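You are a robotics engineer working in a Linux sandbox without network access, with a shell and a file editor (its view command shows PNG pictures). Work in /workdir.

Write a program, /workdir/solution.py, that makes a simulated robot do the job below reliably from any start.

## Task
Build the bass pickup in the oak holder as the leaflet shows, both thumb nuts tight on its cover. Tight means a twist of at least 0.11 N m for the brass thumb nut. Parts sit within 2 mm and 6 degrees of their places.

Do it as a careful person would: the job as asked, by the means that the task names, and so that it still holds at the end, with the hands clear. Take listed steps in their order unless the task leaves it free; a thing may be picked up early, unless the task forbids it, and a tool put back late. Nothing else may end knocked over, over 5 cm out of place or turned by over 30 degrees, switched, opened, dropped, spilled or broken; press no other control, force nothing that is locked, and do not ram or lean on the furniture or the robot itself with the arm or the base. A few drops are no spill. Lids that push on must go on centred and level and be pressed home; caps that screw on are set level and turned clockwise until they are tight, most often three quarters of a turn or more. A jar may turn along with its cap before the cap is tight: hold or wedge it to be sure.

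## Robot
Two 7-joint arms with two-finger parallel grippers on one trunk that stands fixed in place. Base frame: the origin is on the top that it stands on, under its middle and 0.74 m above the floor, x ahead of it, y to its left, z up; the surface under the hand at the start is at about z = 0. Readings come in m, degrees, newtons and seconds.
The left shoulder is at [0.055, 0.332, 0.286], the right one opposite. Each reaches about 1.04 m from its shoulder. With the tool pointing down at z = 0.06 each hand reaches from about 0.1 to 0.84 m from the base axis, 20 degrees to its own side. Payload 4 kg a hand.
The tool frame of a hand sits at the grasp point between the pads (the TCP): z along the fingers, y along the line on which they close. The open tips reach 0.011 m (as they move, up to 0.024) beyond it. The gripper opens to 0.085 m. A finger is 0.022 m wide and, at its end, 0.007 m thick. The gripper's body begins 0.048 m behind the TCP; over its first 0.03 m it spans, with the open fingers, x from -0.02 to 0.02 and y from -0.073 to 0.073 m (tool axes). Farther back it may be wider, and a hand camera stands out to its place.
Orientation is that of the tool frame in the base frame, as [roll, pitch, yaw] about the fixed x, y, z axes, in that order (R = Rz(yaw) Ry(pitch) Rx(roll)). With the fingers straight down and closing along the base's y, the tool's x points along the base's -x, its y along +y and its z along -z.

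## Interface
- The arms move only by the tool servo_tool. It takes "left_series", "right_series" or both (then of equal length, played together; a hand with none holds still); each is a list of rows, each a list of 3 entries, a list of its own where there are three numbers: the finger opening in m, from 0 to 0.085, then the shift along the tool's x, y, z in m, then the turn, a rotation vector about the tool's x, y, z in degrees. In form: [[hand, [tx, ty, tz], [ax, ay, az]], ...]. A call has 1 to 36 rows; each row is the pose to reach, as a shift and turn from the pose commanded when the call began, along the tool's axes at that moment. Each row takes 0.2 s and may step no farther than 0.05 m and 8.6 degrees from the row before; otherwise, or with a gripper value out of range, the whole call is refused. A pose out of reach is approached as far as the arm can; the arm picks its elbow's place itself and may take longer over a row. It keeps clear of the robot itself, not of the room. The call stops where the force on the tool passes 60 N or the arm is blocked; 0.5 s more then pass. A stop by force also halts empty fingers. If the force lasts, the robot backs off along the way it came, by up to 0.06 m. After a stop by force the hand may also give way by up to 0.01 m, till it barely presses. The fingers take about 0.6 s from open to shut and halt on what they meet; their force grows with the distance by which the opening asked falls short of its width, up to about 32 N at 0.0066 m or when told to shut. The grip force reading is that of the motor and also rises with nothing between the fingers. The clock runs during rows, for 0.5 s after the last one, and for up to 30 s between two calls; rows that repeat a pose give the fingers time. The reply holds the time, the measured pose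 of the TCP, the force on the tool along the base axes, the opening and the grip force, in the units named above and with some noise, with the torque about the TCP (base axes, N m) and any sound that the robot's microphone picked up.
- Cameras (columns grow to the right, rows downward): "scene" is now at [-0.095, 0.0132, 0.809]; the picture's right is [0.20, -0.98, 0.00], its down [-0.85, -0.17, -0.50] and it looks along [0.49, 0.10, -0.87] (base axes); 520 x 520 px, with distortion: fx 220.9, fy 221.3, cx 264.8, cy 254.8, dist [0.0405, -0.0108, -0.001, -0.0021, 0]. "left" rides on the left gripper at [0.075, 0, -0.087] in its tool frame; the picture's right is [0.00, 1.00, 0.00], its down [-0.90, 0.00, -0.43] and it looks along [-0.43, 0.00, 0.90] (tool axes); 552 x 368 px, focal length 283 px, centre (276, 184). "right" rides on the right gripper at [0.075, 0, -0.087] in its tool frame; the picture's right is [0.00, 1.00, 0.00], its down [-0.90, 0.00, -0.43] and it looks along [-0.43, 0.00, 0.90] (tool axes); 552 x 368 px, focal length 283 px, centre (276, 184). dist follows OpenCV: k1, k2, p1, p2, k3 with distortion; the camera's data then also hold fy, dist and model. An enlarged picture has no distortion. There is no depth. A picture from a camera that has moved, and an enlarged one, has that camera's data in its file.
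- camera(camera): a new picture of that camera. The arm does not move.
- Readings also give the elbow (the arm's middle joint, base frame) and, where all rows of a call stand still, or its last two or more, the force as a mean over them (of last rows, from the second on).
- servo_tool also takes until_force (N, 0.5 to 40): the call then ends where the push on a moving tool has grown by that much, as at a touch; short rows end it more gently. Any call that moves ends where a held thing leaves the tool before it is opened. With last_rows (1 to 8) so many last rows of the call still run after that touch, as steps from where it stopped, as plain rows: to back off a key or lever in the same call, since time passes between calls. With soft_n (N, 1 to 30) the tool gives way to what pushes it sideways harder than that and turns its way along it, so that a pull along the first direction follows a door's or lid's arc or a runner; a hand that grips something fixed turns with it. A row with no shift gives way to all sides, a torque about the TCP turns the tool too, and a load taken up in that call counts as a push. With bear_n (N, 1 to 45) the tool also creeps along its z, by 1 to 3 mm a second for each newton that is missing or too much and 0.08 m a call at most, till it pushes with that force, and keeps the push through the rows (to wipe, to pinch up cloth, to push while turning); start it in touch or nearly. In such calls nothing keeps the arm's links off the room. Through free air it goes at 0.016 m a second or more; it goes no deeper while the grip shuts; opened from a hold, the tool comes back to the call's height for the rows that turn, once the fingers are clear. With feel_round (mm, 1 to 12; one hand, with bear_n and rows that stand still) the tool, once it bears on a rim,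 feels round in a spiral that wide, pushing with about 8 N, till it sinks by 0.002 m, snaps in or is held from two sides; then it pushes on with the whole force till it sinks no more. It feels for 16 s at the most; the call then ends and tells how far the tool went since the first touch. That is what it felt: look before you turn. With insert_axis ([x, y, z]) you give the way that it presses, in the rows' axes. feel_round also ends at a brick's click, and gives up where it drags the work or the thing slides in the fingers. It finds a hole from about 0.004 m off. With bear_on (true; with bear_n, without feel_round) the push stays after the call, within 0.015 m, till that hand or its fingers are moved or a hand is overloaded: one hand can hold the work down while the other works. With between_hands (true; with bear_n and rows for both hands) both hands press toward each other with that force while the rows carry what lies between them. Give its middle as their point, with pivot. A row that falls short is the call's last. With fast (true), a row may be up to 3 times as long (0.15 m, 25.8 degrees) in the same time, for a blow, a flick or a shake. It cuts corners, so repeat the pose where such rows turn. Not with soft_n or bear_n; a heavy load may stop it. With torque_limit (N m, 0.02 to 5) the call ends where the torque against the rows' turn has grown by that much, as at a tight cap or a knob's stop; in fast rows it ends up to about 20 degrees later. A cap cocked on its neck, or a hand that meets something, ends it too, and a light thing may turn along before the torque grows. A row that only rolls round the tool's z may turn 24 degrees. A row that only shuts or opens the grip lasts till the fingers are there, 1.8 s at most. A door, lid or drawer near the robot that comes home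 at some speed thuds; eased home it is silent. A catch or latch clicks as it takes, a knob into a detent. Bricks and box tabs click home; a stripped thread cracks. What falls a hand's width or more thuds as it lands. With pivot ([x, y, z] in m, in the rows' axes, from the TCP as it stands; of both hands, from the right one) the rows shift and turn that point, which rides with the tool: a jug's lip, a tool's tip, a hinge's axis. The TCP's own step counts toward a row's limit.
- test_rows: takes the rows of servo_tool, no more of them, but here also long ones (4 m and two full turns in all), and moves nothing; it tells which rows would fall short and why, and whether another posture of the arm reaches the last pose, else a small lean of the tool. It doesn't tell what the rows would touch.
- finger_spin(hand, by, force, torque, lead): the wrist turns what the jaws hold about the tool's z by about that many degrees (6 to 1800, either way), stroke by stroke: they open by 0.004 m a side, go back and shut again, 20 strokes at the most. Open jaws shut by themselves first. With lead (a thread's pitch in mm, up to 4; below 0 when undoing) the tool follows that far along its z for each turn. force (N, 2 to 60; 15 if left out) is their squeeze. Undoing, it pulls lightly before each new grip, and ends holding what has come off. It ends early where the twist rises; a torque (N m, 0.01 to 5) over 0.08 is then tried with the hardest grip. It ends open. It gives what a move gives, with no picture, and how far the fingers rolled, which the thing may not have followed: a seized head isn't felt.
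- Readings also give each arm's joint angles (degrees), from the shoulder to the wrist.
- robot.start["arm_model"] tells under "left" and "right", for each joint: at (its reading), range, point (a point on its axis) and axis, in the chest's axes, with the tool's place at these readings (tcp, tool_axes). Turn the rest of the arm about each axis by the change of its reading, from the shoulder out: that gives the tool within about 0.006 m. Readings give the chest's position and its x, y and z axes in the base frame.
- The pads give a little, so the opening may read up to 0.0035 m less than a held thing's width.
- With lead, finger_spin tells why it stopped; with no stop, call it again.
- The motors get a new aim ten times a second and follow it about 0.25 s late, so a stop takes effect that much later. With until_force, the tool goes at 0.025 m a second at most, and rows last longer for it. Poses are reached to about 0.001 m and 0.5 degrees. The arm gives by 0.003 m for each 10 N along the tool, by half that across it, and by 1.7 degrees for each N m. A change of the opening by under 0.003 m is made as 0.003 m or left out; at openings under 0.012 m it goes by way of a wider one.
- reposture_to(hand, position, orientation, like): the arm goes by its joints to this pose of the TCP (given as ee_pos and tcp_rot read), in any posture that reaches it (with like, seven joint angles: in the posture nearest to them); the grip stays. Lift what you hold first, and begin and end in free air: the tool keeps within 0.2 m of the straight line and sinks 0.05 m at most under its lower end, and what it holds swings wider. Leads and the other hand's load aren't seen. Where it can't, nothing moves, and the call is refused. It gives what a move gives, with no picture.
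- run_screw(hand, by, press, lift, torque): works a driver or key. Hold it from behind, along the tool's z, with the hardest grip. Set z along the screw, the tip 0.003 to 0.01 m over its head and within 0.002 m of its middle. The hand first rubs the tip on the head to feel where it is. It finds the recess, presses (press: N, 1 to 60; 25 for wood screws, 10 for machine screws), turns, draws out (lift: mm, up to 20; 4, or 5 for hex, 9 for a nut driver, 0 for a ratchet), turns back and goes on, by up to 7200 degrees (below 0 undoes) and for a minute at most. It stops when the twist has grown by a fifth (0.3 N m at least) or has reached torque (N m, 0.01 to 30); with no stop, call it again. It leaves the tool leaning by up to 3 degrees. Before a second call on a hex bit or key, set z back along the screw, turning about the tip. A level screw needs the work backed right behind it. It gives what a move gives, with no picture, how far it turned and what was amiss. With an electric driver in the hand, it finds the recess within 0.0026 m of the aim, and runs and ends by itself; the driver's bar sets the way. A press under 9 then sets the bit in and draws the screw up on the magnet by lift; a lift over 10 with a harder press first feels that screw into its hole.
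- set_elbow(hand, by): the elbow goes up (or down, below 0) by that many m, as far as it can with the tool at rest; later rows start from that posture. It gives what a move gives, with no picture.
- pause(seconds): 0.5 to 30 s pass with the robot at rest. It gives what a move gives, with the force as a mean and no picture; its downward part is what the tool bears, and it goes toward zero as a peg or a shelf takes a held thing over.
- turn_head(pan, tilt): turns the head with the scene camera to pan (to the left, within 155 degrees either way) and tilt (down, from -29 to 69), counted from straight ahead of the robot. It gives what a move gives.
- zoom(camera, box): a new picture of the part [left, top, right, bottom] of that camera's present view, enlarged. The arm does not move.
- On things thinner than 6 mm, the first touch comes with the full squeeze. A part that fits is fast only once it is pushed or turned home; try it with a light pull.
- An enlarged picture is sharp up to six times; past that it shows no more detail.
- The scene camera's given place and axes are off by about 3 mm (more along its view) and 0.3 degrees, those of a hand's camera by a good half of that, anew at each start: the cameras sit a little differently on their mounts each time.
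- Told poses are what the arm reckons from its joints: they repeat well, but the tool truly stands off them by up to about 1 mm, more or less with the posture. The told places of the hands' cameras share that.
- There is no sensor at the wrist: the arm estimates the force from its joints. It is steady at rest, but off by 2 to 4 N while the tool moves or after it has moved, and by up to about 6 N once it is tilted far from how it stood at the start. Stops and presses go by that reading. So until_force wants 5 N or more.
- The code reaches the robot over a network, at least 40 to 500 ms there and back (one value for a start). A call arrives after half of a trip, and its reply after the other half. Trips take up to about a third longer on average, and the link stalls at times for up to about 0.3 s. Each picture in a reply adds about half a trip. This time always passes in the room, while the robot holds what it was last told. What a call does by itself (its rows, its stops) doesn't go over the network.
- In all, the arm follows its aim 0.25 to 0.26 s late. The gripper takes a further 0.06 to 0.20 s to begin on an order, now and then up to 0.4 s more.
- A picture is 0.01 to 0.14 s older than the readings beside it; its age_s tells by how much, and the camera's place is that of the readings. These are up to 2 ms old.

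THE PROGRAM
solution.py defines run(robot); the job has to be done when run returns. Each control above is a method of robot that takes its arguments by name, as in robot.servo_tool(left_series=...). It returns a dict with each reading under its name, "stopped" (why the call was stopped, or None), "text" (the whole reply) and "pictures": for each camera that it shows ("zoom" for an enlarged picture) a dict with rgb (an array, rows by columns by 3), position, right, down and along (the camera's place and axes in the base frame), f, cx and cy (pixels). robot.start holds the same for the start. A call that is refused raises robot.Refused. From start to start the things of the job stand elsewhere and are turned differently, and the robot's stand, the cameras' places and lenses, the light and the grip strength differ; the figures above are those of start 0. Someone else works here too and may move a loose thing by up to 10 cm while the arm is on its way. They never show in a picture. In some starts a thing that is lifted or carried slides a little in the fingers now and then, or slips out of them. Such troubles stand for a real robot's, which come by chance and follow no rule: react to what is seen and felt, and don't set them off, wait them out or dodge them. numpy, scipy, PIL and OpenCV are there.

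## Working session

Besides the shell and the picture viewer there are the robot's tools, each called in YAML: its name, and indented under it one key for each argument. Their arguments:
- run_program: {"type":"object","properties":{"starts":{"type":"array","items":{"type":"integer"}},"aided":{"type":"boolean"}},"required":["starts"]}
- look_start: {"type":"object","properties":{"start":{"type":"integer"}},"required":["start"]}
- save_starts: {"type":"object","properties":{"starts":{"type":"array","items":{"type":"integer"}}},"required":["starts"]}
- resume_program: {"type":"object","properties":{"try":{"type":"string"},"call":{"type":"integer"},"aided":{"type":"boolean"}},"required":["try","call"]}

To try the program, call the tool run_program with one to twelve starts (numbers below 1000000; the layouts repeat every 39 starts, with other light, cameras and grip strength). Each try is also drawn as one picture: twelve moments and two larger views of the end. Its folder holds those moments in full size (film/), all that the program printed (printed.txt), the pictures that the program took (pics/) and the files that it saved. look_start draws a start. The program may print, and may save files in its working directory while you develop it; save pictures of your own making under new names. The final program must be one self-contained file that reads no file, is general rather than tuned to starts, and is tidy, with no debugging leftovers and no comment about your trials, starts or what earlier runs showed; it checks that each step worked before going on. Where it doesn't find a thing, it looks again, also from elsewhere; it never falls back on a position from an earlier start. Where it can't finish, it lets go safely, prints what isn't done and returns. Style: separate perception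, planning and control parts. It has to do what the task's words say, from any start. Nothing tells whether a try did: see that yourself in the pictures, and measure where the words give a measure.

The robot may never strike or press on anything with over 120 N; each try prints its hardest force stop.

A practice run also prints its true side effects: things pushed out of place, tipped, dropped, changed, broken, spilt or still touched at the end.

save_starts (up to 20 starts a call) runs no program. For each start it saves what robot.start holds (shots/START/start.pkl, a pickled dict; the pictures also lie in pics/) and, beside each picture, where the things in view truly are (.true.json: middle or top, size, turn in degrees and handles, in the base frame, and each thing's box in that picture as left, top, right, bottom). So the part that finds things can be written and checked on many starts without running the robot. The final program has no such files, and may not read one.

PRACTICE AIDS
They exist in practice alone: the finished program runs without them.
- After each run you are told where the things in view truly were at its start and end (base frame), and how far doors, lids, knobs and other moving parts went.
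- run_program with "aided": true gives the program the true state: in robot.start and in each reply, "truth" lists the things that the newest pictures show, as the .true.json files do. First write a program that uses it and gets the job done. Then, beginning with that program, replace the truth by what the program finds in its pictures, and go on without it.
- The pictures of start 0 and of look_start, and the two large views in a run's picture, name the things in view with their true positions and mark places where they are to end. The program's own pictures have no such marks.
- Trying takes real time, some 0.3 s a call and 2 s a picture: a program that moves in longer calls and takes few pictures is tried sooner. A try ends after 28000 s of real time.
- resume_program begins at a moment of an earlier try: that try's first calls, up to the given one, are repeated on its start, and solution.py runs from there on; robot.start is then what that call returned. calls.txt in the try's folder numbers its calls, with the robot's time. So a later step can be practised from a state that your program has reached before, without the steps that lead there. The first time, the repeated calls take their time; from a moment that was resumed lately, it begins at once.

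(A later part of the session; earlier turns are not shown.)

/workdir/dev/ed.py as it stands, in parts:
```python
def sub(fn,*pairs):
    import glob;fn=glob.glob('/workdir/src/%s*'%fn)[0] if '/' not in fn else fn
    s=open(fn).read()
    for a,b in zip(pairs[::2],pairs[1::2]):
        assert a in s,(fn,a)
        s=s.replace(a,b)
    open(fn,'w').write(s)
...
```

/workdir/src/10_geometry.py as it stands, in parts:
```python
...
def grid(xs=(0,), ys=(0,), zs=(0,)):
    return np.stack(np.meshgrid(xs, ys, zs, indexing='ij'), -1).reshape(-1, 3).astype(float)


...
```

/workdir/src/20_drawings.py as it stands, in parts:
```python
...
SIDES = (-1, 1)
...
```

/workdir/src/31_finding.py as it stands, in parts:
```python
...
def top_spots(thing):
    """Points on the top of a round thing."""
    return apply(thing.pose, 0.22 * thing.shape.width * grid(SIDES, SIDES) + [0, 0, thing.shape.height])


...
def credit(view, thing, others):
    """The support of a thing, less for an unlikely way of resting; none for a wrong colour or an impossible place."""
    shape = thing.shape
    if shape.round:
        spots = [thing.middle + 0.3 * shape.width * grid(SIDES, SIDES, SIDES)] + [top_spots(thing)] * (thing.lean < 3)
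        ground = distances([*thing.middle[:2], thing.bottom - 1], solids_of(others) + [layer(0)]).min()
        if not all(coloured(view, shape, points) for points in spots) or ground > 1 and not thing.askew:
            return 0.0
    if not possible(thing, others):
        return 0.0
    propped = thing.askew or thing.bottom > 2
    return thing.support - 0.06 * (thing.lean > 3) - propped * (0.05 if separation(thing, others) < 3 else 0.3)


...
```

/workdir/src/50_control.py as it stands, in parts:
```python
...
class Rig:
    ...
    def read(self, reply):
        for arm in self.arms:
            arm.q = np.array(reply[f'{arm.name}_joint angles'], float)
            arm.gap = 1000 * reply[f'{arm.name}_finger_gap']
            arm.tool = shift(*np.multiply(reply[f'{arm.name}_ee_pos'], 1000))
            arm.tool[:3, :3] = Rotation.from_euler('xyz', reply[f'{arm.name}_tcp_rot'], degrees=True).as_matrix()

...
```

```bash
cd /workdir; cat src/41_planner.py
```

```text
# ======================================================================================
# Planning: grasps, places and viewpoints
# ======================================================================================

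CLUTTER_TOP = 60.0  # nothing in the work area is taller than this
HOVER = 72.0  # the height of the lowest point of the hand and its load between moves
GRIP_HEIGHT = {PLATE: 0.8, MAGNET: 3.0, COIL: 7.5, POLE: 9.0, COVER: 9.0, NUT: 4.0}  # fingertips over the underside
CARRY_WEIGHTS = np.array([1, 1, 1, 1, 0.7, 0.7, 0.3])  # how much each joint counts in the length of a carry
NUT_GRIP = Thing(NUT, shift(z=finger_reach(NUT.width) + GRIP_HEIGHT[NUT]) @ DOWN)
STROKE = 140.0  # how far the hand rolls at a time on a nut; a longer stroke would swing the elbow out
RELEASE = 4.0  # how much wider than a part the fingers open to let it go


@dataclass
class Move:
    """A tool pose to which an arm comes straight down, from the posture q, with its fingers so far apart."""
    tool: np.ndarray
    gap: float
    cost: float
    held: Thing = None  # the part in the tool frame, when the fingers are shut
    laden: bool = False  # whether the hand comes with the part or for it
    hover: float = HOVER
    stroke: np.ndarray = None  # the shift by which the shut fingers then draw a part over the bench
    arm: Arm = None
    q: np.ndarray = None


def wrapped(gap, held=None):
    """The balls round the hand and what it holds."""
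    if held is None:
        return hand_balls(gap)
    corners = held.corners()
    return np.vstack([hand_balls(gap), np.c_[np.vstack([corners, (corners[:4] + corners[4:]) / 2]), np.zeros(12)]])


def lowest(tool, balls):
    return (apply(tool, balls[:, :3])[:, 2] - balls[:, 3]).min()


def hand_room(tools, gaps, solids, heights=(0, 6, 14, 26, 44)):
    """The least distance between the hand and the solids on the way down to each of the tool poses."""
    tools, gaps = np.array(tools), np.broadcast_to(gaps, len(tools))
    near = [solids[i] for i in np.flatnonzero(distances(tools[:, :3, 3], solids).min(0) < 230)]
    room = np.full(len(tools), 99.0)
    for gap in np.unique(gaps) if near else ():
        balls, chosen = hand_balls(gap), tools[gaps == gap]
        centres = balls[:, :3] @ chosen[:, :3, :3].swapaxes(1, 2) + chosen[:, None, :3, 3]
        room[gaps == gap] = np.min([(distances(centres + [0, 0, height], near).min(2) - 1.1 * balls[:, 3]).min(1)
                                    for height in heights], 0)
    return room


def grasp_pose(thing, tip, tilt, skew=0.0):
    """The tool pose that has the fingertips at a point, and the thing as it is held once the pads have squared it up.
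    They close along its y axis, unless it is on its edge."""
    azimuth = heading(thing.pose) if thing.on_edge else heading(thing.pose @ turn(z=90)) - 90
    square = shift(*tip) @ turn(z=azimuth) @ DOWN
    to_tool = turn(y=tilt) @ shift(z=-finger_reach(thing.breadth))
    held = thing.moved(inverse(square @ to_tool))
    if thing.shape.round and held.pose[2, 2] > 0:
        held.pose = held.pose @ shift(z=thing.shape.height) @ turn(y=180)
    return square @ turn(z=skew) @ to_tool, held


def lying_grasps(thing, awkward):
    """Grasps of a round thing on its side. A corner of the pad goes to the end that will be its top;
    with the steep tilts, the hand can then stand the thing up without its camera touching the bench.
    The awkward ones only get it out of a tight place: the fingertips stay just under its middle."""
    shape = thing.shape
    level_spin = np.degrees(np.arctan2(thing.pose[2, 1], thing.pose[2, 0]))
    ways = [(0, offset, 0) for offset in about(8, 4)] if awkward else [(52, -2.7, 0), (-38, 0.8, 1), (25, 0, 12), (-25, 0, 12), (0, 0, 10)]
    for spin, (tilt, offset, cost) in itertools.product((0, 180), ways):
        frame = thing.pose @ turn(z=level_spin + spin)
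        height = -1.5 if awkward else 0.7 + 11 * np.sin(np.radians(abs(tilt))) - shape.width / 2
        tip = thing.middle + offset * np.cross(frame[:3, 1], (0, 0, 1)) + [0, 0, height]
        yield cost + abs(offset) / 4, shape.width, *grasp_pose(Thing(shape, frame), tip, tilt)


def standing_grasps(thing, awkward):
    """Grasps of a thing on its underside or its edge. The awkward ones take a round thing with the edges of the pads,
    and a long one with the pads at an angle to its sides."""
    shape = thing.shape
    tall = shape.width if thing.on_edge else shape.height
    if shape.round:
        ways = itertools.product(range(0, 360, 15), (-6, 6) if awkward else [0], [0])
    else:
        ways = itertools.product((0, 180), about(0.38 * min(shape.length, 104), 13 if awkward else 8),
                                 (-40, -20, 20, 40) if awkward else [0])
    for (spin, offset, skew), tilt in itertools.product(ways, (0, -10, 10, -20, 20, -30, 30, -42, 42)):
        frame = thing.pose @ turn(z=spin)
        height = max(GRIP_HEIGHT[shape], 0.6 + 11 * np.sin(np.radians(abs(tilt)))) - tall / 2
        tip = thing.middle + offset * frame[:3, 0] + [0, 0, height]
        span = thing.breadth / np.cos(np.radians(skew)) + 22 * np.tan(np.radians(abs(skew)))
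        yield abs(tilt) / 5 + abs(offset) / 8 + abs(skew) / 5, span, *grasp_pose(Thing(shape, frame), tip, tilt, skew)


class Planner:
    def __init__(self, arms):
        self.arms = arms
        self.bench = None

    def other(self, arm):
        return self.arms[1 - self.arms.index(arm)]

    def fixtures(self, arm):
        if self.bench:
            return self.bench.fixtures
        centres, radii = arm.balls(arm.q, hand_balls(arm.gap))  # the bench has not been seen yet
        left = max(440, (centres[:, 1] + radii).max() + 10)
        return HEAD_POST + ROOM + [layer(100), block((-FAR, FAR), (left, FAR), (-FAR, FAR))] + [
            block((x, FAR), (-FAR, FAR), (-FAR, top)) for x, top in ((130, 210), (470, 290), (640, FAR))]

    def route(self, arm, q, held):
        """Postures that take an arm to q with what it holds, or None. At work, the other arm is always at rest."""
        other = self.other(arm)
        balls = wrapped(held.breadth, held) if held else wrapped(WIDE_OPEN)
        solids = self.fixtures(arm) + [layer(CLUTTER_TOP)]
        return Space(arm, balls, solids, other, REST if self.bench else other.q, bool(held)).route(arm.q, q)

    def low_space(self, arm, gap):
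        """The space of an arm whose fingers are down among the parts."""
        balls = hand_balls(gap)
        return Space(arm, balls[balls[:, 3] > 12], self.bench.fixtures + [layer(0)], self.other(arm), REST)

    def postures(self, arm, move):
        """The postures from which an arm can make a move, and their costs. The other arm is taken to be at rest."""
        above = raised(move.tool, max(0, move.hover - lowest(move.tool, wrapped(min(move.gap, 30), move.held))))
        present, reached = arm.kinematics.converge(arm.q[None], above)
        q = np.vstack([arm.kinematics.postures(above), present[reached & (abs(present - arm.q).max() < 20)]])
        if len(q):
            balls = wrapped(move.held.breadth, move.held) if move.laden else wrapped(WIDE_OPEN)
            q = q[Space(arm, balls, self.bench.fixtures + [layer(CLUTTER_TOP - 8)], self.other(arm), REST).clearance(q) > 0]
        if not len(q):
            return q, np.zeros(0)
        _, room, slack = self.low_space(arm, move.gap).descents(q, above, move.tool)
        costs = (move.cost + np.maximum(0, 25 - room) / 5 + np.maximum(0, 20 - slack) / 5
                 + np.maximum(0, 10 - abs(q[:, [1, 5]])).sum(1) / 8)
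        able = (room > 0) & (slack > JOINT_SLACK)
        return q[able], costs[able]

    def options(self, arm, moves, onward=None):
        """The moves that the arm can make, each in its best posture, the more promising ones first.
        With onward, a function that gives the postures and costs of the move to follow, these count too."""
        for move in sorted(moves, key=lambda move: move.cost + angle_between(arm.tool, move.tool) / 90):
            later, later_costs = onward(move) if onward else (arm.q[None], np.zeros(1))
            q, costs = self.postures(arm, move) if len(later) else ([], None)
            if len(q):
                carry = norm((q[:, None] - later) * CARRY_WEIGHTS)
                if onward or move.laden:
                    costs = costs + np.where(carry < 150, carry / 45 + later_costs, np.inf).min(1)
                costs = costs + norm(q - arm.q) / 90
                if costs.min() < np.inf:
                    yield replace(move, cost=costs.min(), arm=arm, q=q[costs.argmin()])

    def best(self, arm, moves, onward=None):
        """The cheapest of the first few moves that the arm can make."""
        options = sorted(itertools.islice(self.options(arm, moves, onward), 4), key=lambda move: move.cost)
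        return next((move for move in options if self.route(arm, move.q, move.held if move.laden else None)), None)

    def grasps(self, thing, awkward=False):
        """The grasps of a loose thing that leave room for the hand."""
        lying = thing.shape.round and thing.lean > 37
        costs, spans, tools, helds = zip(*(lying_grasps if lying else standing_grasps)(thing, awkward))
        others = solids_of(other for other in self.bench.things if other is not thing) + self.bench.fixtures
        shut = hand_room(tools, thing.breadth, others, [0])
        gaps = np.minimum(np.add.outer([16, 9, 5], spans), WIDE_OPEN)
        rooms = np.array([np.minimum(shut, hand_room(tools, gap, others + thing.solids)) for gap in gaps])
        penalties = np.where(rooms > 0.3, np.maximum(0, 4 - rooms) * 1.5 + [[0], [1], [3]], np.inf)
        troubles = self.bench.troubles(thing)  # after a grasp has failed, others get their chance
        penalties += 3 * min(troubles, 3) * np.random.default_rng(troubles).random(len(tools))
        return [Move(tools[i], gaps[k, i], costs[i] + penalties[k, i], helds[i])
                for i, k in enumerate(penalties.argmin(0)) if penalties[k, i] < np.inf]

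    def release_height(self, tool, seat):
        """How far above this tool pose the fingers have to stay to be clear of the pickup."""
        heights = np.arange(0, 16, 0.5)
        solids = solids_of(self.bench.built)
        room = hand_room([raised(tool, height) for height in heights], seat.shape.width + 1, solids, [0])
        return heights[room < -0.5].max(initial=-0.5) + 0.5

    def placings(self, held, seat, spare=0.0):
        """The moves that bring a part, as it is held, to its seat. With spare, they allow for its sliding a little."""
        lean = np.degrees(np.arccos(np.clip(-held.pose[2, 2], -1, 1)))
        if held.shape is not seat.shape or lean > 24 or seat.shape is NUT and (lean > 5 or abs(held.middle[0]) > 2.5):
            return []
        tools = [self.bench.target(seat) @ turn(z=spin) @ inverse(held.pose) for spin in (0, 180)]
        others = solids_of(self.bench.loose + [self.bench.pole_block])
        return [Move(tool, seat.shape.width + RELEASE, lean / 4, held, True) for tool in tools
                if self.release_height(tool, seat) <= seat.drop * (1 - spare)
                and hand_room([tool], seat.shape.width + RELEASE, others)[0] > 0]

    def seating(self, held, seat, tool):
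        """Of the two tool poses that bring a held part to its seat, the one nearer to that given."""
        tools = [self.bench.target(seat) @ turn(z=spin) @ inverse(held.pose) for spin in (0, 180)]
        return min(tools, key=lambda other: angle_between(tool, other))

    def screwing(self, seat, arms):
        """A move that brings open fingers round the nut at a seat, at the middle of a stroke.
        A rolling hand takes the arm toward its smallest joint angles, so it starts from those."""
        nut = self.bench.target(seat)
        moves = [Move(nut @ turn(z=spin) @ inverse(NUT_GRIP.pose), NUT.width + 10, 0) for spin in range(0, 360, 20)]
        options = [replace(move, cost=cost + norm(q) / 10 + 6 * change, arm=arm, q=q) for change, arm in enumerate(arms)
                   for move in moves for q, cost in zip(*self.postures(arm, move))]
        for move in sorted(options, key=lambda move: move.cost):
            if all(self.can_go_on(move, move.tool @ turn(z=side * STROKE / 2), 10) for side in SIDES):
                return move
        return None

    def can_go_on(self, move, end, margin=0.0):
        """Whether the arm can take the tool from the end of a move straight on to another pose."""
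        q = move.arm.kinematics.converge(move.q[None], move.tool, 5)[0]
        _, room, slack = self.low_space(move.arm, move.gap).descents(q, move.tool, end)
        return room[0] > margin and slack[0] > JOINT_SLACK

    def onward(self, arm, seat):
        """A function that gives, for a grasp, the postures in which the arm easily seats the part, and their costs."""
        known = {}

        def postures(grasp):
            key = (grasp.held.pose.round() + 0.0).tobytes()
            if key not in known:
                found = [self.postures(arm, move) for move in self.placings(grasp.held, seat, spare=0.15)]
                q, costs = (np.concatenate(part) for part in zip((np.zeros((0, 7)), []), *found))
                known[key] = q[costs < 7.5], costs[costs < 7.5]
            return known[key]
        return postures

    def choose(self, things, arms, seat=None, awkward=False):
        """The best grasp of any of the things, and that thing; with a seat, one that takes it straight there."""
        grasps = [(thing, self.grasps(thing, awkward)) for thing in things if arms and not self.burden(thing)
                  and (not seat or thing.shape is seat.shape and not (thing.askew or thing.on_edge))]
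        grasps.sort(key=lambda pair: (min((move.cost for move in pair[1]), default=0) // 2, apart(pair[0].pose, self.bench.frame)))
        choices = []
        for change, arm in enumerate(arms):
            onward = seat and self.onward(arm, seat)
            for thing, moves in grasps:
                move = self.best(arm, moves, onward)
                if move and move.cost < 6:
                    return thing, move
                choices += [(move.cost + 3 * change, thing, move)] if move else []
        return min(choices, key=lambda choice: choice[0])[1:] if choices else None

    def builders(self, arms):
        """The arms that reach the holder with ease."""
        return [arm for arm in arms if 265 < norm(self.bench.frame[:2, 3] - arm.kinematics.shoulder[:2]) < 650]

    def fetching(self, things, seat, arms):
        """The thing to go for next and the move: a grasp that takes it straight to its seat if there is one,
        else any grasp, else a stroke that draws it into the open."""
        builders = self.builders(arms)
        return (self.choose(things, arms, seat) or self.choose(things, builders)
                or self.choose(things, [arm for arm in arms if arm not in builders])
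                or self.choose(things, arms, awkward=True) or self.dragging(things, arms) or (None, None))

    def strokes(self, thing):
        """Shifts that bring a thing into more open ground without running it into anything fixed, the best first."""
        bench = self.bench
        fixed = solids_of(bench.built + [bench.pole_block]) + bench.fixtures + ARM_FEET
        loose = solids_of(other for other in bench.loose if other is not thing) + [layer(-FAR / 2)]
        outline = thing.outline()

        def ease(stroke):
            path = outline + np.linspace(0, stroke, 7)[:, None]
            room = distances(path, fixed).min((1, 2))
            if room[1:].min() < min(room[0] - 1, 2) or not bench.within(thing.middle + stroke[None])[0]:
                return -np.inf
            middle = thing.middle + stroke + [0, 0, 50]
            return (min(distances(middle, bench.fixtures).min(), 120) + min(distances(middle, ARM_FEET).min(), 220)
                    + 2 * min(room[-1], 25) + 3 * min(distances(path[1:], loose).min(), 5)
                    - max(norm(middle - bench.frame[:3, 3]), 200) / 2)

        strokes = [turn(z=angle)[:3, 0] * length for angle in range(0, 360, 20) for length in (35, 70)]
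        eases = np.array([ease(stroke) for stroke in strokes])
        return [strokes[k] for k in np.argsort(-eases) if eases[k] > ease(np.zeros(3))]

    def presses(self, thing, others):
        """Moves that set the lowest edge of the shut fingertips on the top of a thing."""
        top = max(solid.corners()[:, 2].max() for solid in thing.solids if min(solid.half[:2]) > 3)
        tips = grid((-11, 11), (-7, 7), [finger_reach(0)])
        leans = [(0, 0), *itertools.product((20, 35, 48), (0, 90, 180, 270))]
        moves = []
        for offset, azimuth, (tilt, spin) in itertools.product(about(0.42 * thing.shape.length, 18), range(0, 360, 15), leans):
            tool = shift(*(thing.middle + offset * thing.pose[:3, 0])[:2], top) @ turn(z=azimuth) @ DOWN @ turn(y=tilt) @ turn(z=spin)
            heights = apply(tool, tips)[:, 2]
            edge = tips[heights < heights.min() + 0.1].mean(0)
            moves.append(Move(tool @ shift(*-edge), 0, (abs(offset) + tilt + spin % 180 / 3) / 10))
        tools = [move.tool for move in moves]
        return list(itertools.compress(moves, (hand_room(tools, 0, others) > 0) & (hand_room(tools, 0, thing.solids, [2]) > 0)))

    def dragging(self, things, arms):
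        """A thing, and a move that presses on its top and draws it into the open."""
        for thing in itertools.filterfalse(self.burden, things):
            others = solids_of(other for other in self.bench.things if other is not thing) + self.bench.fixtures
            presses = self.presses(thing, others)
            moves = sorted((move for arm in arms for move in itertools.islice(self.options(arm, presses), 20)), key=lambda move: move.cost)
            for stroke, move in itertools.product(self.strokes(thing), moves):
                end = shift(*stroke) @ move.tool
                if self.can_go_on(move, end) and hand_room([end], 0, others) > 0:
                    return thing, replace(move, stroke=stroke)
        return None

    def burden(self, thing):
        """The loose things that rest on this one."""
        return [other for other in self.bench.loose if other is not thing and other.corners()[:, 2].min() > thing.pose[2, 3] + 2.5
                and distances(other.middle * [1, 1, 0] + [0, 0, thing.pose[2, 3] + 2], thing.solids).min() < 1]

    def neighbours(self, thing):
        """The loose things that may be in the way of taking this one, nearest first."""
        gaps = {other: distances(other.corners(), thing.solids).min() for other in self.bench.loose if other is not thing}
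        return self.burden(thing) or sorted((other for other in gaps if gaps[other] < 35), key=gaps.get)

    def free_spots(self, arm):
        """Spots on the bench that have room for the held part, well apart, the handiest first."""
        bench, reach = self.bench, arm.held.shape.length / 2
        spots = bench.cells[bench.doubt < 0.3] * [1, 1, 0]
        room = distances(spots + [0, 0, 2], solids_of(bench.things)).min(1) - reach
        open_air = distances(spots + [0, 0, 50], bench.fixtures).min(1)
        spans = np.array([norm(spots[:, :2] - a.kinematics.shoulder[:2]) for a in self.arms])
        builders = [[a in self.builders(self.arms)] for a in self.arms]
        handy = (builders & (spans > 280) & (spans < 660)).any(0) & (spans > 200).all(0)
        costs = (norm(spots - arm.tool[:3, 3]) / 150 + np.maximum(0, 40 - room) / 5 + np.maximum(0, 130 - open_air) / 12
                 + 20 * ~handy + np.maximum(0, abs(spans[self.arms.index(arm)] - 480) - 170) / 25)
        costs += 10 * (norm(spots[:, None] - np.reshape(bench.failures, (-1, 3))) < 60).sum(1)
        costs[(room < 4) | (open_air < reach + 15)] = np.inf
        while np.isfinite(costs).any():
            spot = spots[costs.argmin()]
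            yield spot
            costs[norm(spots - spot) < 45] = np.inf

    def leaving(self, arm, spot, attitude):
        """A move that leaves the held part on a spot and in an attitude, turned about the vertical in any way."""
        held, gap = arm.held, arm.held.breadth + 12
        tools = [shift(*spot) @ turn(z=spin) @ attitude @ inverse(held.pose) for spin in range(0, 360, 30)]
        tools = [raised(tool, max(0, 0.3 - lowest(tool, hand_balls(held.breadth)))) for tool in tools if tool[2, 2] < -0.5]
        rooms = hand_room(tools, gap, solids_of(self.bench.things)) if tools else []
        return self.best(arm, [Move(tool, gap, 0, held, True) for tool, room in zip(tools, rooms) if room > 3])

    def setting_down(self, arm):
        """A move that leaves the held part, upright if it can be, where it is easily taken to its seat."""
        held, spare = arm.held, None
        seat = next((seat for seat in self.bench.seats if seat.pose is None), None)
        seat = seat if seat and seat.shape is held.shape else None
        rests = attitudes(held.shape)
        for attitude in rests + [rest @ turn(z=180) for rest in rests[1:]]:
            for spot in itertools.islice(self.free_spots(arm), 14):
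                move = self.leaving(arm, spot, attitude)
                left = move and held.moved(move.tool)
                if move and self.choose([left], self.arms, None if left.lean > 37 else seat):
                    return move
                spare = spare or move
            if spare:
                self.bench.failures.append(held.moved(spare.tool).middle)
                return spare
        return None

    @staticmethod
    def straight_down(arm):
        """The move that leaves the held part right under the hand."""
        tool = raised(arm.aim, -arm.held.moved(arm.aim).bottom)
        return Move(tool, arm.held.breadth + RELEASE, 0, arm=arm, q=arm.q)

    def viewpoint(self, point, distance, arms, azimuths=range(0, 360, 30), slants=(-15, 10, -38, 35)):
        """A move that puts a hand's camera at a distance from a point on the bench, with a clear line of sight."""
        for arm in arms:
            cameras = [(shift(*point) @ turn(z=azimuth) @ DOWN @ turn(y=slant) @ turn(z=90) @ shift(z=-distance), abs(slant + 15) / 12)
                       for azimuth in azimuths for slant in slants]
            moves = [Move(camera @ turn(x=-8) @ inverse(CAMERA_MOUNT), WIDE_OPEN, cost, hover=0) for camera, cost in cameras
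                     if distances(np.linspace(camera[:3, 3], point, 12)[:-1], self.bench.fixtures).min() > 5]
            chosen = self.best(arm, moves)
            if chosen:
                return chosen
        return None
```

```bash
cd /workdir; cat src/60_job.py; cat dev/resume.py; cat dev/build.sh
```

```text
# ======================================================================================
# The job
# ======================================================================================

TIGHT = 0.22  # newton metres to which the nuts are turned; the task asks for 0.11 at least
PITCH = 0.7  # of the studs' thread
STROKES = 36  # twice as many as a nut needs
ATTEMPTS = 60  # steps for each part
PATIENCE = 12  # how often the same setback is borne for one part


class Job:
    def __init__(self, robot):
        self.rig = Rig(robot)
        self.planner = Planner(self.rig.arms)
        self.arm = self.rig.arms[0]  # the one at work; the other waits at rest
        self.bench = None
        self.tight = set()  # the seats of the nuts that were felt to be tight
        self.unseen = None  # where a part has left the hand and has not been looked at since

    @property
    def arms(self):
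        return [self.arm, self.planner.other(self.arm)]

    # Getting about

    def check_grip(self):
        arm = self.arm
        if arm.held and not arm.grips(arm.held):
            lost, arm.held = arm.held.moved(arm.tool), None
            self.unseen = lost.middle * [1, 1, 0] + [0, 0, 20]
            raise Setback(f'the {lost.shape.name} has slipped out of the fingers')

    def rise(self):
        """Takes the hand straight up out of the clutter; an empty one then opens wide, to clear its view."""
        arm = self.arm
        missing = HOVER - lowest(arm.aim, wrapped(min(arm.gap, 30), arm.held))
        if missing > 5:
            self.rig.move(arm, raised(arm.aim, missing), stride=10)
        self.check_grip()
        if not arm.held and arm.asked_gap < WIDE_OPEN:
            self.rig.set_fingers(arm, WIDE_OPEN)

    def travel(self, arm, q):
        if arm is not self.arm:
            self.travel(self.arm, REST)
            self.arm = arm
        for _ in range(4):
            if abs(arm.q - q).max() < 1:
                return
            for posture in self.planner.route(arm, q, arm.held) or ():
                self.rig.hop(arm, posture)
                self.check_grip()
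                if abs(arm.q - posture).max() > 12:
                    break
            else:
                if norm(arm.tool[:3, 3] - arm.kinematics.forward(q)[:3, 3]) < 5:
                    return
        raise Setback(f'the {arm.name} arm has no way to its next place')

    def over(self, move):
        """Whether the arm is near enough to the top of a move to go on without changing its posture."""
        return move.arm is self.arm and abs(move.q - self.arm.q).max() < 25 and apart(
            self.arm.tool, move.tool) < 15 and angle_between(self.arm.tool, move.tool) < 8

    def line_up(self, move):
        self.rig.move(self.arm, raised(move.tool, self.arm.aim[2, 3] - move.tool[2, 3]), stride=8)

    # Looking

    def get_ready(self):
        """Takes both arms out of the way and finds how their cameras sit."""
        for arm in self.rig.arms[::-1]:
            self.arm = arm
            self.travel(arm, REST)
            self.rig.set_fingers(arm, WIDE_OPEN)
            for _ in range(3):
                camera, support = locate_camera(self.rig.finger_view(arm), arm.gap)
                if support > SURE:
                    arm.camera = camera
                    break
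            else:
                raise Setback(f'the {arm.name} camera does not show the fingers')

    def find_holder(self):
        for ys in ((-100, 750), (-100, 350), (100, 550), (300, 750), (-500, 0), (-750, -300)):
            seen = find(self.rig.overlook(grid((150, 470), ys)), HOLDER, lambda points: abs(points[:, 0] - 330) < 220)
            for holder in sorted(seen, key=lambda thing: -thing.support):
                holder = settle(self.rig.overlook(holder.corners(30)), holder, 6, 3)
                if holder.support > SURE:
                    return holder
        raise Setback('the holder is not to be seen')

    def survey(self):
        """Maps the work place from the head, then puts the map right by a close look at the holder."""
        bench = self.bench = self.planner.bench = Bench(self.find_holder())
        bench.leaflet = settle(self.rig.overlook(bench.leaflet.corners(60)), bench.leaflet, 72, 6)
        bench.pole_block = settle(self.rig.overlook(bench.pole_block.corners(40)), bench.pole_block, 30, 8)
        for x, y, _ in grid((-200, 0, 200), (-240, 0, 240)):
            bench.observe(self.rig.overlook(apply(bench.axes, grid((x - 135, x + 135), (y - 150, y + 150), (0, 20)))))
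        for distance in (250, 210, 300):
            if bench.register(self.look_at(bench.frame[:3, 3], distance), reach=16):
                return bench.follow()
        raise Setback('the holder cannot be measured')

    def look_from(self, point, distance, points, **directions):
        move = self.planner.viewpoint(point, distance, self.arms, **directions)
        if not move:
            raise Setback('a place is out of sight of the hands')
        self.travel(move.arm, move.q)
        return self.rig.look(self.arm, points)

    def look_at(self, point, distance=250):
        return self.look_from(point, distance, point + grid((-110, 110), (-110, 110)))

    def search(self, seat):
        """The loose parts for a seat that have given the least trouble. If none is known, or only such as
        have given much, the hand looks for others, in the likeliest places first."""
        bench = self.bench
        for looks in range(7):
            things = [thing for thing in bench.loose if thing.shape is seat.shape]
            least = min(map(bench.troubles, things), default=None)
            if things and (least < 3 or looks > 1):
                return [thing for thing in things if bench.troubles(thing) == least]
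            with contextlib.suppress(Setback):
                bench.observe(self.look_at(bench.likeliest()))
        self.unseen = bench.target(seat)[:3, 3]  # it may be in its seat after all
        raise Setback(f'no {seat.shape.name} is to be found')

    # Handling

    def approach(self, things, seat):
        """Goes to a part, and gives it with its grasp once a close look has borne them out."""
        bench, planner = self.bench, self.planner
        thing, move = planner.fetching(things, seat, self.arms)
        if not move:
            thing, move = planner.fetching([other for thing in things for other in planner.neighbours(thing)], None, self.arms)
        if not move:
            thing = random.choice(things)
            bench.observe(self.look_at(thing.middle))
        for _ in range(3 if move else 0):
            self.travel(move.arm, move.q)
            bench.observe(self.rig.look(self.arm, thing.corners(35)))
            move = thing in bench.loose and planner.fetching([thing], seat, self.arms)[1]
            if not move:
                break
            if self.over(move):
                return thing, move
        bench.failures.append(thing.middle)
        raise Setback(f'the {thing.shape.name} ' + ('cannot be got at' if thing in bench.loose else 'has gone from its place'))

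    def pick(self, thing, move):
        arm, rig = self.arm, self.rig
        arm.asked_gap = move.gap
        self.line_up(move)
        if rig.lower(arm, move.tool) < 2:
            rig.set_fingers(arm, 0)
            if arm.grips(thing):
                self.bench.loose.remove(thing)
                arm.held = move.held
                return self.rise()
            rig.set_fingers(arm, max(move.gap, arm.gap + RELEASE))
        self.bench.failures.append(thing.middle)
        raise Setback(f'the fingers did not get hold of the {thing.shape.name}')

    def drag(self, thing, move):
        """Draws a part over the bench with the shut fingertips on its top."""
        arm, rig = self.arm, self.rig
        self.bench.failures.append(thing.middle)
        arm.asked_gap = 0.0
        self.line_up(move)
        self.unseen = thing.middle + move.stroke / 2
        if rig.lower(arm, raised(move.tool, -4), force=8, stride=3) < 7:
            rig.move(arm, raised(arm.aim, -2))
            rig.move(arm, shift(*move.stroke) @ arm.aim, stride=4, until_force=30)
            thing.pose = shift(*(arm.tool - move.tool)[:2, 3]) @ thing.pose

    def let_go(self, gap):
        self.rig.set_fingers(self.arm, gap)
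        thing, self.arm.held = self.arm.held.moved(self.arm.tool), None
        return thing

    def topple(self, thing):
        """Pushes a part that stands on its edge between the open fingers over onto its underside."""
        arm, tall = self.arm, thing.shape.width
        self.unseen = thing.middle
        self.rig.move(arm, raised(arm.aim, tall - 3 - lowest(arm.aim, hand_balls(arm.gap))), stride=5)
        self.rig.move(arm, shift(*-(6 + 0.6 * tall) * thing.pose[:3, 2]) @ arm.aim, stride=3, until_force=15)

    def set_down(self):
        """Leaves the held part on a free spot, to be taken afresh."""
        arm, bench = self.arm, self.bench
        move = self.planner.setting_down(arm) or self.planner.straight_down(arm)
        self.travel(arm, move.q)
        height = self.rig.lower(arm, raised(move.tool, -2))
        self.check_grip()
        if height > 7:
            bench.doubt[norm(bench.cells - arm.held.moved(move.tool).middle) < 50] = 1
            raise Setback(f'the spot for the {arm.held.shape.name} is taken')
        thing = self.let_go(move.gap)
        if thing.on_edge:
            return self.topple(thing)
        bench.loose.append(thing.moved(shift(z=-thing.bottom)))

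    def aim(self, seat):
        """Measures the held part and the pickup in one picture; tells whether the part showed as it should."""
        arm, bench = self.arm, self.bench
        view = self.rig.look(arm, np.vstack([Thing(seat.shape, bench.target(seat)).corners(25), arm.held.moved(arm.tool).corners(5)]))
        arm.held = measure_held(view, arm.tool, arm.held)
        blockers = arm.held.moved(arm.tool).solids
        view.usable &= view.beside(blockers)
        if bench.register(view, blockers) and seat.host.host:
            bench.remeasure(view, seat.host)
        return arm.held.support > 0.25

    def bring(self, seat):
        """Takes the held part to above its seat; gives the move into it, or None if this grip has none."""
        arm = self.arm
        for visit in range(4):
            move = self.planner.best(arm, self.planner.placings(arm.held, seat))
            if not move or visit and self.over(move):
                return move
            self.travel(arm, move.q)
            if not self.aim(seat):
                break
        return None

    def insert(self, seat, move):
        """Lowers the held part into its seat, gently; tells whether it went all the way."""
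        arm, rig, planner = self.arm, self.rig, self.planner
        self.line_up(move)
        for nudge in ((0, 0), (0, 0), (1, 0), (-1, 0), (0, 0.7), (0, -0.7), (2, 0), (-2, 0)):
            rig.lower(arm, raised(planner.seating(arm.held, seat, arm.tool), seat.entry + 4), stride=8)
            self.check_grip()
            if not self.aim(seat) or not planner.placings(arm.held, seat):
                break
            goal = planner.seating(arm.held, seat, arm.tool) @ shift(*nudge)
            rig.move(arm, rig.trimmed(arm, raised(goal, seat.entry + 3)))
            stop = planner.release_height(goal, seat)
            for _ in range(2):
                height = stop - 1 + rig.lower(arm, rig.trimmed(arm, raised(goal, stop - 1)), force=6, stride=1)
                self.check_grip()
                if height < stop + seat.slack:
                    return True
                if height > seat.entry - 2:
                    break
            rig.move(arm, raised(arm.aim, max(3, seat.entry + 4 - height)), stride=3)
        return False

    def tighten(self, seat, loosen=0):
        """Screws down the nut on a stud, after some strokes the other way, until the twist has twice reached the torque."""
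        move = self.planner.screwing(seat, self.arms)
        if not move:
            raise Setback(f'the {seat.name} cannot be got at')
        self.travel(move.arm, move.q)
        arm, rig, bench = self.arm, self.rig, self.bench
        bench.register(rig.look(arm, Thing(NUT, bench.target(seat)).corners(25)))
        self.unseen = bench.target(seat)[:3, 3]
        move.tool[:3, 3] = self.planner.seating(NUT_GRIP, seat, move.tool)[:3, 3]
        arm.asked_gap, stops = move.gap, 0
        self.line_up(move)
        if rig.lower(arm, move.tool) > 3:
            raise Setback(f'the fingers did not get round the {seat.name}')
        for stroke in [-STROKE] * loosen + [STROKE] * STROKES:
            rig.move(arm, move.tool @ turn(z=-stroke / 2))
            stop = rig.spin(arm, stroke, TIGHT, PITCH)
            stops += stroke > 0 and 'torque asked' in stop
            if stops == 2:
                return self.tight.add(seat)
            if 'hold nothing' in stop or 'blocked' in stop:
                break
        raise Setback(f'the {seat.name} did not get tight')

    def place(self, seat):
        """Puts a part into its seat, or sets it down where it is easier to take or out of the way."""
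        if not self.arm.held:
            thing, move = self.approach(self.bench.strays or self.search(seat), seat)
            if move.stroke is not None:
                return self.drag(thing, move)
            self.pick(thing, move)
        move = self.bring(seat)
        if not move:
            return self.set_down()
        self.unseen = self.bench.target(seat)[:3, 3]
        if not self.insert(seat, move):
            self.rise()
            return self.set_down()
        self.let_go(move.gap)
        if seat.shape is NUT:
            self.rise()
            self.tighten(seat)

    def confirm(self, seat):
        """A part counts as seated only once it is seen to be. A long one needs a view from the side for that."""
        bench = self.bench
        part = Thing(seat.shape, bench.target(seat))
        for swerve in (None, 20) if seat.shape.round else (0, 25):
            if swerve is None:
                view = self.rig.look(self.arm, part.corners(25))
            else:
                azimuths = heading(bench.frame) + swerve + np.array([90, -90])
                view = self.look_from(part.middle, 190, part.corners(15), azimuths=azimuths, slants=(-38, 35, -28))
            bench.register(view, part.solids)
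            seen, seated = bench.inspect(view, seat)
            if seated:
                return bench.accept(view, seat)
        seat.pose = None
        if seat.shape is NUT and seen.support > SURE:
            self.tight.discard(seat)
            seat.pose = inverse(bench.frame) @ seen.pose
        elif seat in self.tight:
            bench.accept(view, seat)
        elif seen.support > SURE and not seat.shape.round:
            bench.loose.append(seen)

    def review(self, seat):
        """Looks where a part has left the hand: it may be in its seat, on the pickup or on the bench."""
        bench, point = self.bench, self.unseen
        if norm(point - bench.target(seat)[:3, 3]) < 70:
            self.confirm(seat)
        self.unseen = None
        if seat.pose is None:
            bench.suspect(point)
            bench.observe(self.look_at(point, 210))

    def attempt(self, seat):
        self.rise()
        if self.unseen is not None and not self.arm.held:
            self.review(seat)
        elif seat.pose is None:
            self.place(seat)
        else:
            self.tighten(seat, loosen=2)

    def done(self, seat):
        return self.unseen is None and seat.pose is not None and (seat.shape is not NUT or seat in self.tight)

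    def build(self):
        for seat in self.bench.seats[1:]:
            setbacks = Counter()
            for _ in range(ATTEMPTS):
                try:
                    self.attempt(seat)
                except Setback as setback:
                    setbacks[str(setback)] += 1
                if self.done(seat) or PATIENCE in setbacks.values():
                    break
            if not self.done(seat):
                trouble = max(setbacks, key=setbacks.get, default='it does not sit right')
                raise Setback(f'the {seat.name} could not be put in: {trouble}')

    def finish(self):
        """Lets go safely and takes the hand away."""
        arm = self.arm
        with contextlib.suppress(Setback):
            if arm.held:
                self.rise()
                self.set_down()
        with contextlib.suppress(Setback):
            if arm.held:
                move = self.planner.straight_down(arm)
                self.rig.lower(arm, move.tool)
                self.let_go(move.gap)
            if self.bench:
                self.rise()
            self.travel(arm, REST)

    def undone(self):
        seats = self.bench.seats if self.bench else leaflet_steps()
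        return [seat.name for seat in seats if seat.pose is None or seat.shape is NUT and seat not in self.tight]


def run(robot):
    job = Job(robot)
    try:
        job.get_ready()
        job.survey()
        job.build()
    except Setback as reason:
        print(f'Giving up: {reason}.')
    job.finish()
    undone = job.undone()
    print(f'Not done: {", ".join(undone)}.' if undone else 'The pickup is built and both thumb nuts are tight.')
# resume.py run call [action]  -> builds solution.py that goes on from the state noted at/before that call
from lib import *
import subprocess
name,n=sys.argv[1],int(sys.argv[2]);R=Run(name);m,st=[(m,kw) for m,kw in R.states if m<=n][-1];print('state at',m,st['seat'])
b=dict(st['blob'],anchor=R.states[0][1]['blob']['frame'],lenses={k:{a:(np.zeros(pic({'pictures':{'zoom':p}})['rgb'].shape[:2]+(0,)) if a=='rgb' else v) for a,v in p.items()} for k,p in R.calls[0][2]['pictures'].items()},model=R.calls[0][2]['arm_model'],q0=R.calls[0][2])
b.pop('q0')
subprocess.run('dev/build.sh dev',shell=True);s=open('solution.py').read()
code='''
import base64,pickle as _p,zlib
_B=_p.loads(zlib.decompress(base64.b64decode(%r)))
def _resumed(robot):
    robot.start=dict(robot.start,arm_model=_B['model'],pictures=_B['lenses'])
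    job=Job(robot);SH={s.name:s for s in KIT};b=_B
    B=job.bench=job.planner.bench=Bench(Thing(HOLDER,b['anchor']));B.frame=b['frame']
    for seat,p in zip(B.seats,b['seats']): seat.pose=p
    B.pole_block.pose=b['block'];B.leaflet.pose=b['leaflet'];B.cells=b['cells'];B.doubt=b['doubt'].copy();B.loose=[Thing(SH[a],p,su) for a,p,su in b['loose']]
    job.tight={s for s in B.seats if s.name in b['tight']}
    for a in job.rig.arms:
        a.camera,a.asked_gap,aim,held=b['arms'][a.name];a.held=held and Thing(SH[held[0]],held[1])
        if a.name==b['arm']: job.arm=a
    arm=job.arm
    try:
        %s
        for seat in B.seats[1:]: 
            if job.done(seat): continue
            for _ in range(%d):
                try: job.attempt(seat)
                except Setback: pass
                if job.done(seat): break
            else: break
            if seat.name==%r: break
    finally: job.finish()
    print('undone',job.undone()[:3],_SB[:5])
_run=_resumed
'''%(__import__('base64').b64encode(__import__('zlib').compress(pickle.dumps(b))),sys.argv[5] if len(sys.argv)>5 else 'pass',int(sys.argv[4]) if len(sys.argv)>4 else 12,sys.argv[3] if len(sys.argv)>3 else '')
open('solution.py','w').write(s+code)
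#!/bin/bash
# build.sh [final | dev | exp]
cd /workdir
case "$1" in
 final) cat src/*.py > solution.py;;
 exp) cat src/[1-5]*.py dev/exp.py dev/rec.py > solution.py;;
 *) cat src/*.py dev/trace.py dev/rec.py > solution.py;;
esac
python3 -m py_compile solution.py && wc -l solution.py
```

```bash
cd /workdir; export OMP_NUM_THREADS=1 OPENBLAS_NUM_THREADS=1
python3 - <<'E'
exec(open('/workdir/dev/ed.py').read())
sub('31','''        spots = [thing.middle + 0.3 * shape.width * grid(SIDES, SIDES, SIDES)] + [top_spots(thing)] * (thing.lean < 3)
''','''        spots = [thing.middle + 0.3 * shape.width * grid(SIDES, SIDES, SIDES)]
        spots += [top_spots(thing)] if thing.lean < 3 else []
''')
E
cat dev/ed.py dev/trace.py dev/rec.py dev/seen.py; python3 dev/seen.py 1 018_17:54,58,60 018_20:160,185,190
```

```text
def sub(fn,*pairs):
    import glob;fn=glob.glob('/workdir/src/%s*'%fn)[0] if '/' not in fn else fn
    s=open(fn).read()
    for a,b in zip(pairs[::2],pairs[1::2]):
        assert a in s,(fn,a)
        s=s.replace(a,b)
    open(fn,'w').write(s)
def between(fn,a,b,new):
    import glob;fn=glob.glob('/workdir/src/%s*'%fn)[0] if '/' not in fn else fn
    s=open(fn).read();i=s.index(a);j=s.index(b,i) if b else len(s)
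    open(fn,'w').write(s[:i]+new+s[j:])


# ---- development trace (not part of the final program) ----
_LOG = open('log.txt', 'w')
_T0 = [0]
def _log(*a):
    import time
    print('%4d %5.1f' % (REC.n, time.process_time()), *a, file=_LOG, flush=True)
def _tw(P): return np.r_[P[:3, 3], rotation_vector(P)].round(1).tolist()
def _d(x):
    if isinstance(x, Thing): return '%s@%s h%.0f up%.2f s%.2f' % (x.shape.name, x.middle.round(1).tolist(), heading(x.pose), x.pose[2, 2], x.support)
    if isinstance(x, Move): return 'Move(%s %s tilt%.0f yaw%.0f gap%.0f c%.1f%s)' % (x.arm and x.arm.name, x.tool[:3, 3].round(1).tolist(), np.degrees(np.arcsin(x.tool[2, 0])), heading(x.tool), x.gap, x.cost, '' if x.stroke is None else ' stroke %s' % x.stroke[:2].round())
    if isinstance(x, (Seat, Shape, Arm)): return x.name
    if isinstance(x, (list, tuple)): return '[' + ', '.join(_d(y) for y in x[:3]) + ']'
    if isinstance(x, np.ndarray): return str(_tw(x) if x.shape == (4, 4) else x.round(1).tolist()) if x.size <= 16 else ''
    if isinstance(x, View): return 'view'
    return '%.2f' % x if isinstance(x, float) else str(x)
def _wrap(cls, name, after=None, before=None):
    fn = getattr(cls, name)
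    def w(self, *a, **k):
        state = before(self, *a) if before else None
        try: r = fn(self, *a, **k)
        except Setback as e:
            if name == 'attempt': _log('!! SETBACK', a[0].name, e); _SB.append('%d %s' % (REC.n, e))
            raise
        _log(name, after(self, r, state, *a) if after else _d(a) + ' -> ' + _d(r))
        return r
    setattr(cls, name, w)
_SB = []
def _snap(self, *a):
    b = self.bench
    REC.note('state', seat=a[0].name, blob=_dump(self))
def _dump(job):
    b = job.bench
    return dict(frame=b.frame, seats=[s.pose for s in b.seats], block=b.pole_block.pose, leaflet=b.leaflet.pose, cells=b.cells, doubt=b.doubt,
                loose=[(t.shape.name, t.pose, t.support) for t in b.loose], arm=job.arm.name, tight=[s.name for s in job.tight],
                arms={a.name: (a.camera, a.asked_gap, a.aim, a.held and (a.held.shape.name, a.held.pose)) for a in job.rig.arms})
_wrap(Job, 'attempt', lambda s, r, st, seat: '== ' + seat.name + (' done' if seat.pose is not None else ' open'), _snap)
_wrap(Job, 'survey', lambda s, r, st: str(_tw(s.bench.frame)) + ' leaflet %.2f block %.2f ' % (s.bench.leaflet.support, s.bench.pole_block.support) + str({k.name: sum(t.shape is k for t in s.bench.loose) for k in KIT}))
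_wrap(Planner, 'fetching', lambda s, r, st, *a: _d(r))
_wrap(Planner, 'setting_down', lambda s, r, st, *a: _d(r))
_wrap(Job, 'drag'); _wrap(Job, 'look_at'); _wrap(Job, 'bring')
_wrap(Rig, 'lower', lambda s, r, st, arm, goal: '%.1f err %s z %.1f' % (r, (arm.tool - goal)[:2, 3].round(1), arm.tool[2, 3]))
_wrap(Job, 'insert', lambda s, r, st, seat, m: '%s %s' % (seat.name, r))
_wrap(Rig, 'spin', lambda s, r, st, arm, *a: '%s %s %s' % (r[:60], arm.tool[:3, 3].round(1), arm.q.round()))
_wrap(Planner, 'screwing', lambda s, r, st, *a: _d(r) + str(r and r.q.round()))
_wrap(Job, 'topple')
_wrap(Bench, 'register', lambda s, r, st, *a: 's%.2f d=%s' % (_LAST[0], _tw(inverse(st) @ s.frame)), lambda s, *a: s.frame)
_wrap(Bench, 'remeasure', lambda s, r, st, v, seat: '%s off=%s' % (seat.name, _tw(inverse(seat.host.pose @ seat.place) @ seat.pose) if seat.host else ''))
_wrap(Bench, 'observe', lambda s, r, st, v: 'gone %s new %s' % ([_d(t) for t in st if t not in s.loose], [_d(t) for t in s.loose if t not in st]), lambda s, v: list(s.loose))
_wrap(Bench, 'inspect', lambda s, r, st, v, seat: '%s %s s%.2f' % (r[1], _tw(inverse(s.target(seat)) @ r[0].pose), r[0].support))
_LAST = [None, None]
_fit = fit
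def fit(view, shape, *a, **k):
    r = _fit(view, shape, *a, **k)
    import sys
    f = sys._getframe(1)
    if f.f_code.co_name == 'inspect': _LAST[1] = '%s s%.2f' % (_tw(inverse(f.f_locals['expected'].pose) @ r.pose), r.support)
    if f.f_code.co_name == 'register': _LAST[0] = r.support
    if f.f_code.co_name in ('inspect', 'register', 'measure_held'): REC.note('fit', by=f.f_code.co_name, camera=view.pose, shape=shape.name, pose=r.pose, support=r.support)
    return r
_mh = measure_held
def measure_held(view, tool, held):
    r = _mh(view, tool, held)
    _log('held', _tw(inverse(held.pose) @ r.pose), 's%.2f' % r.support)
    return r
_run0 = run
def run(robot):
    _run0(robot)
    print('setbacks:', '; '.join(_SB[:3]).replace('the ', ''), '(%d)' % len(_SB))


# ---- development recorder (not part of the final program) ----
import pickle as _pk, time as _tm, traceback as _tb
import cv2 as _cv
class _Rec:
    def __init__(s, robot):
        s._r = robot; s.start = robot.start; s.Refused = robot.Refused; s.n = 0
        s.f = open('rec.pkl', 'wb'); s.t0 = _tm.time(); s._put('start', {}, robot.start)
    def _put(s, name, kw, r):
        r = dict(r); pics = {}
        for k, p in r.get('pictures', {}).items():
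            p = dict(p); p['rgb'] = _cv.imencode('.jpg', p['rgb'][..., ::-1], [1, 97, _cv.IMWRITE_JPEG_SAMPLING_FACTOR, _cv.IMWRITE_JPEG_SAMPLING_FACTOR_444])[1].tobytes(); pics[k] = p
        r['pictures'] = pics
        _pk.dump((s.n, name, kw, r, _tm.time() - s.t0), s.f); s.f.flush()
    def note(s, name, **kw):
        _pk.dump((s.n, 'note:' + name, kw, {'pictures': {}}, _tm.time() - s.t0), s.f); s.f.flush()
    def __getattr__(s, name):
        fn = getattr(s._r, name)
        def call(**kw):
            try:
                r = fn(**kw)
            except s.Refused as e:
                s.note('refused', call=name, why=str(e), kw=kw); raise
            s.n += 1; s._put(name, kw, r)
            return r
        return call
_run = run
def run(robot):
    global REC
    REC = _Rec(robot)
    try:
        _run(REC)
    except Exception:
        print(_tb.format_exc())
    print('real time', round(_tm.time() - REC.t0), 'cpu', round(_tm.process_time()))
exec(open('/workdir/dev/lib.py').read())
# seen.py scale run:call,call ...  : replays observe on those pictures and draws the loose things afterwards, truth in red
ims=[];k=float(sys.argv[1])
for a in sys.argv[2:]:
    r,ns=a.split(':');R=Run(r)
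    for n in map(int,ns.split(',')):
        B=R.bench(n);v=R.view(n);m=v.usable.copy();b4=list(B.loose);B.observe(v);v.usable=m
        im=draw(v,[t for t in B.loose if v.shows(t.middle[None])[0]],k=k,gain=.6);cv2.putText(im,f'{r}:{n}',(5,15),0,.5,(255,0,0),1);ims.append(im)
        for t in R.calls[n][2].get('truth',[]): cv2.circle(im,tuple((v.project(np.array(t['centre'])*1000)*k).clip(-999,9999).astype(int).tolist()),3,(255,0,0),-1)
        print(r,n,'gone',[(t.shape.name,t.middle.round().tolist()) for t in b4 if t not in B.loose],'new',[(t.shape.name,t.middle.round().tolist(),round(t.lean),round(t.support,2)) for t in B.loose if t not in b4])
sheet('pics/s0.png',ims,3 if k<1.3 else 2)
018_17 54 gone [] new [('magnet', [344.0, 69.0, 30.0], 89, np.float64(1.01))]
018_17 58 gone [] new [('magnet', [344.0, 69.0, 30.0], 89, np.float64(0.99))]
018_17 60 gone [('magnet', [348.0, 70.0, 41.0])] new [('coil', [420.0, -56.0, 7.0], 0, np.float64(0.44)), ('magnet', [344.0, 70.0, 31.0], 90, np.float64(0.89))]
018_20 160 gone [('pole', [27.0, 466.0, 10.0])] new [('coil', [47.0, 443.0, 7.0], 0, np.float64(0.57)), ('pole', [125.0, 461.0, 9.0], 0, np.float64(0.78))]
018_20 185 gone [('pole', [27.0, 466.0, 10.0])] new [('coil', [46.0, 443.0, 7.0], 0, np.float64(0.68)), ('pole', [124.0, 461.0, 10.0], 0, np.float64(0.87))]
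018_20 190 gone [('pole', [27.0, 466.0, 10.0])] new [('coil', [47.0, 443.0, 7.0], 0, np.float64(0.69)), ('pole', [148.0, 236.0, 5.0], 90, np.float32(0.56)), ('pole', [125.0, 461.0, 10.0], 0, np.float64(0.81))]
```

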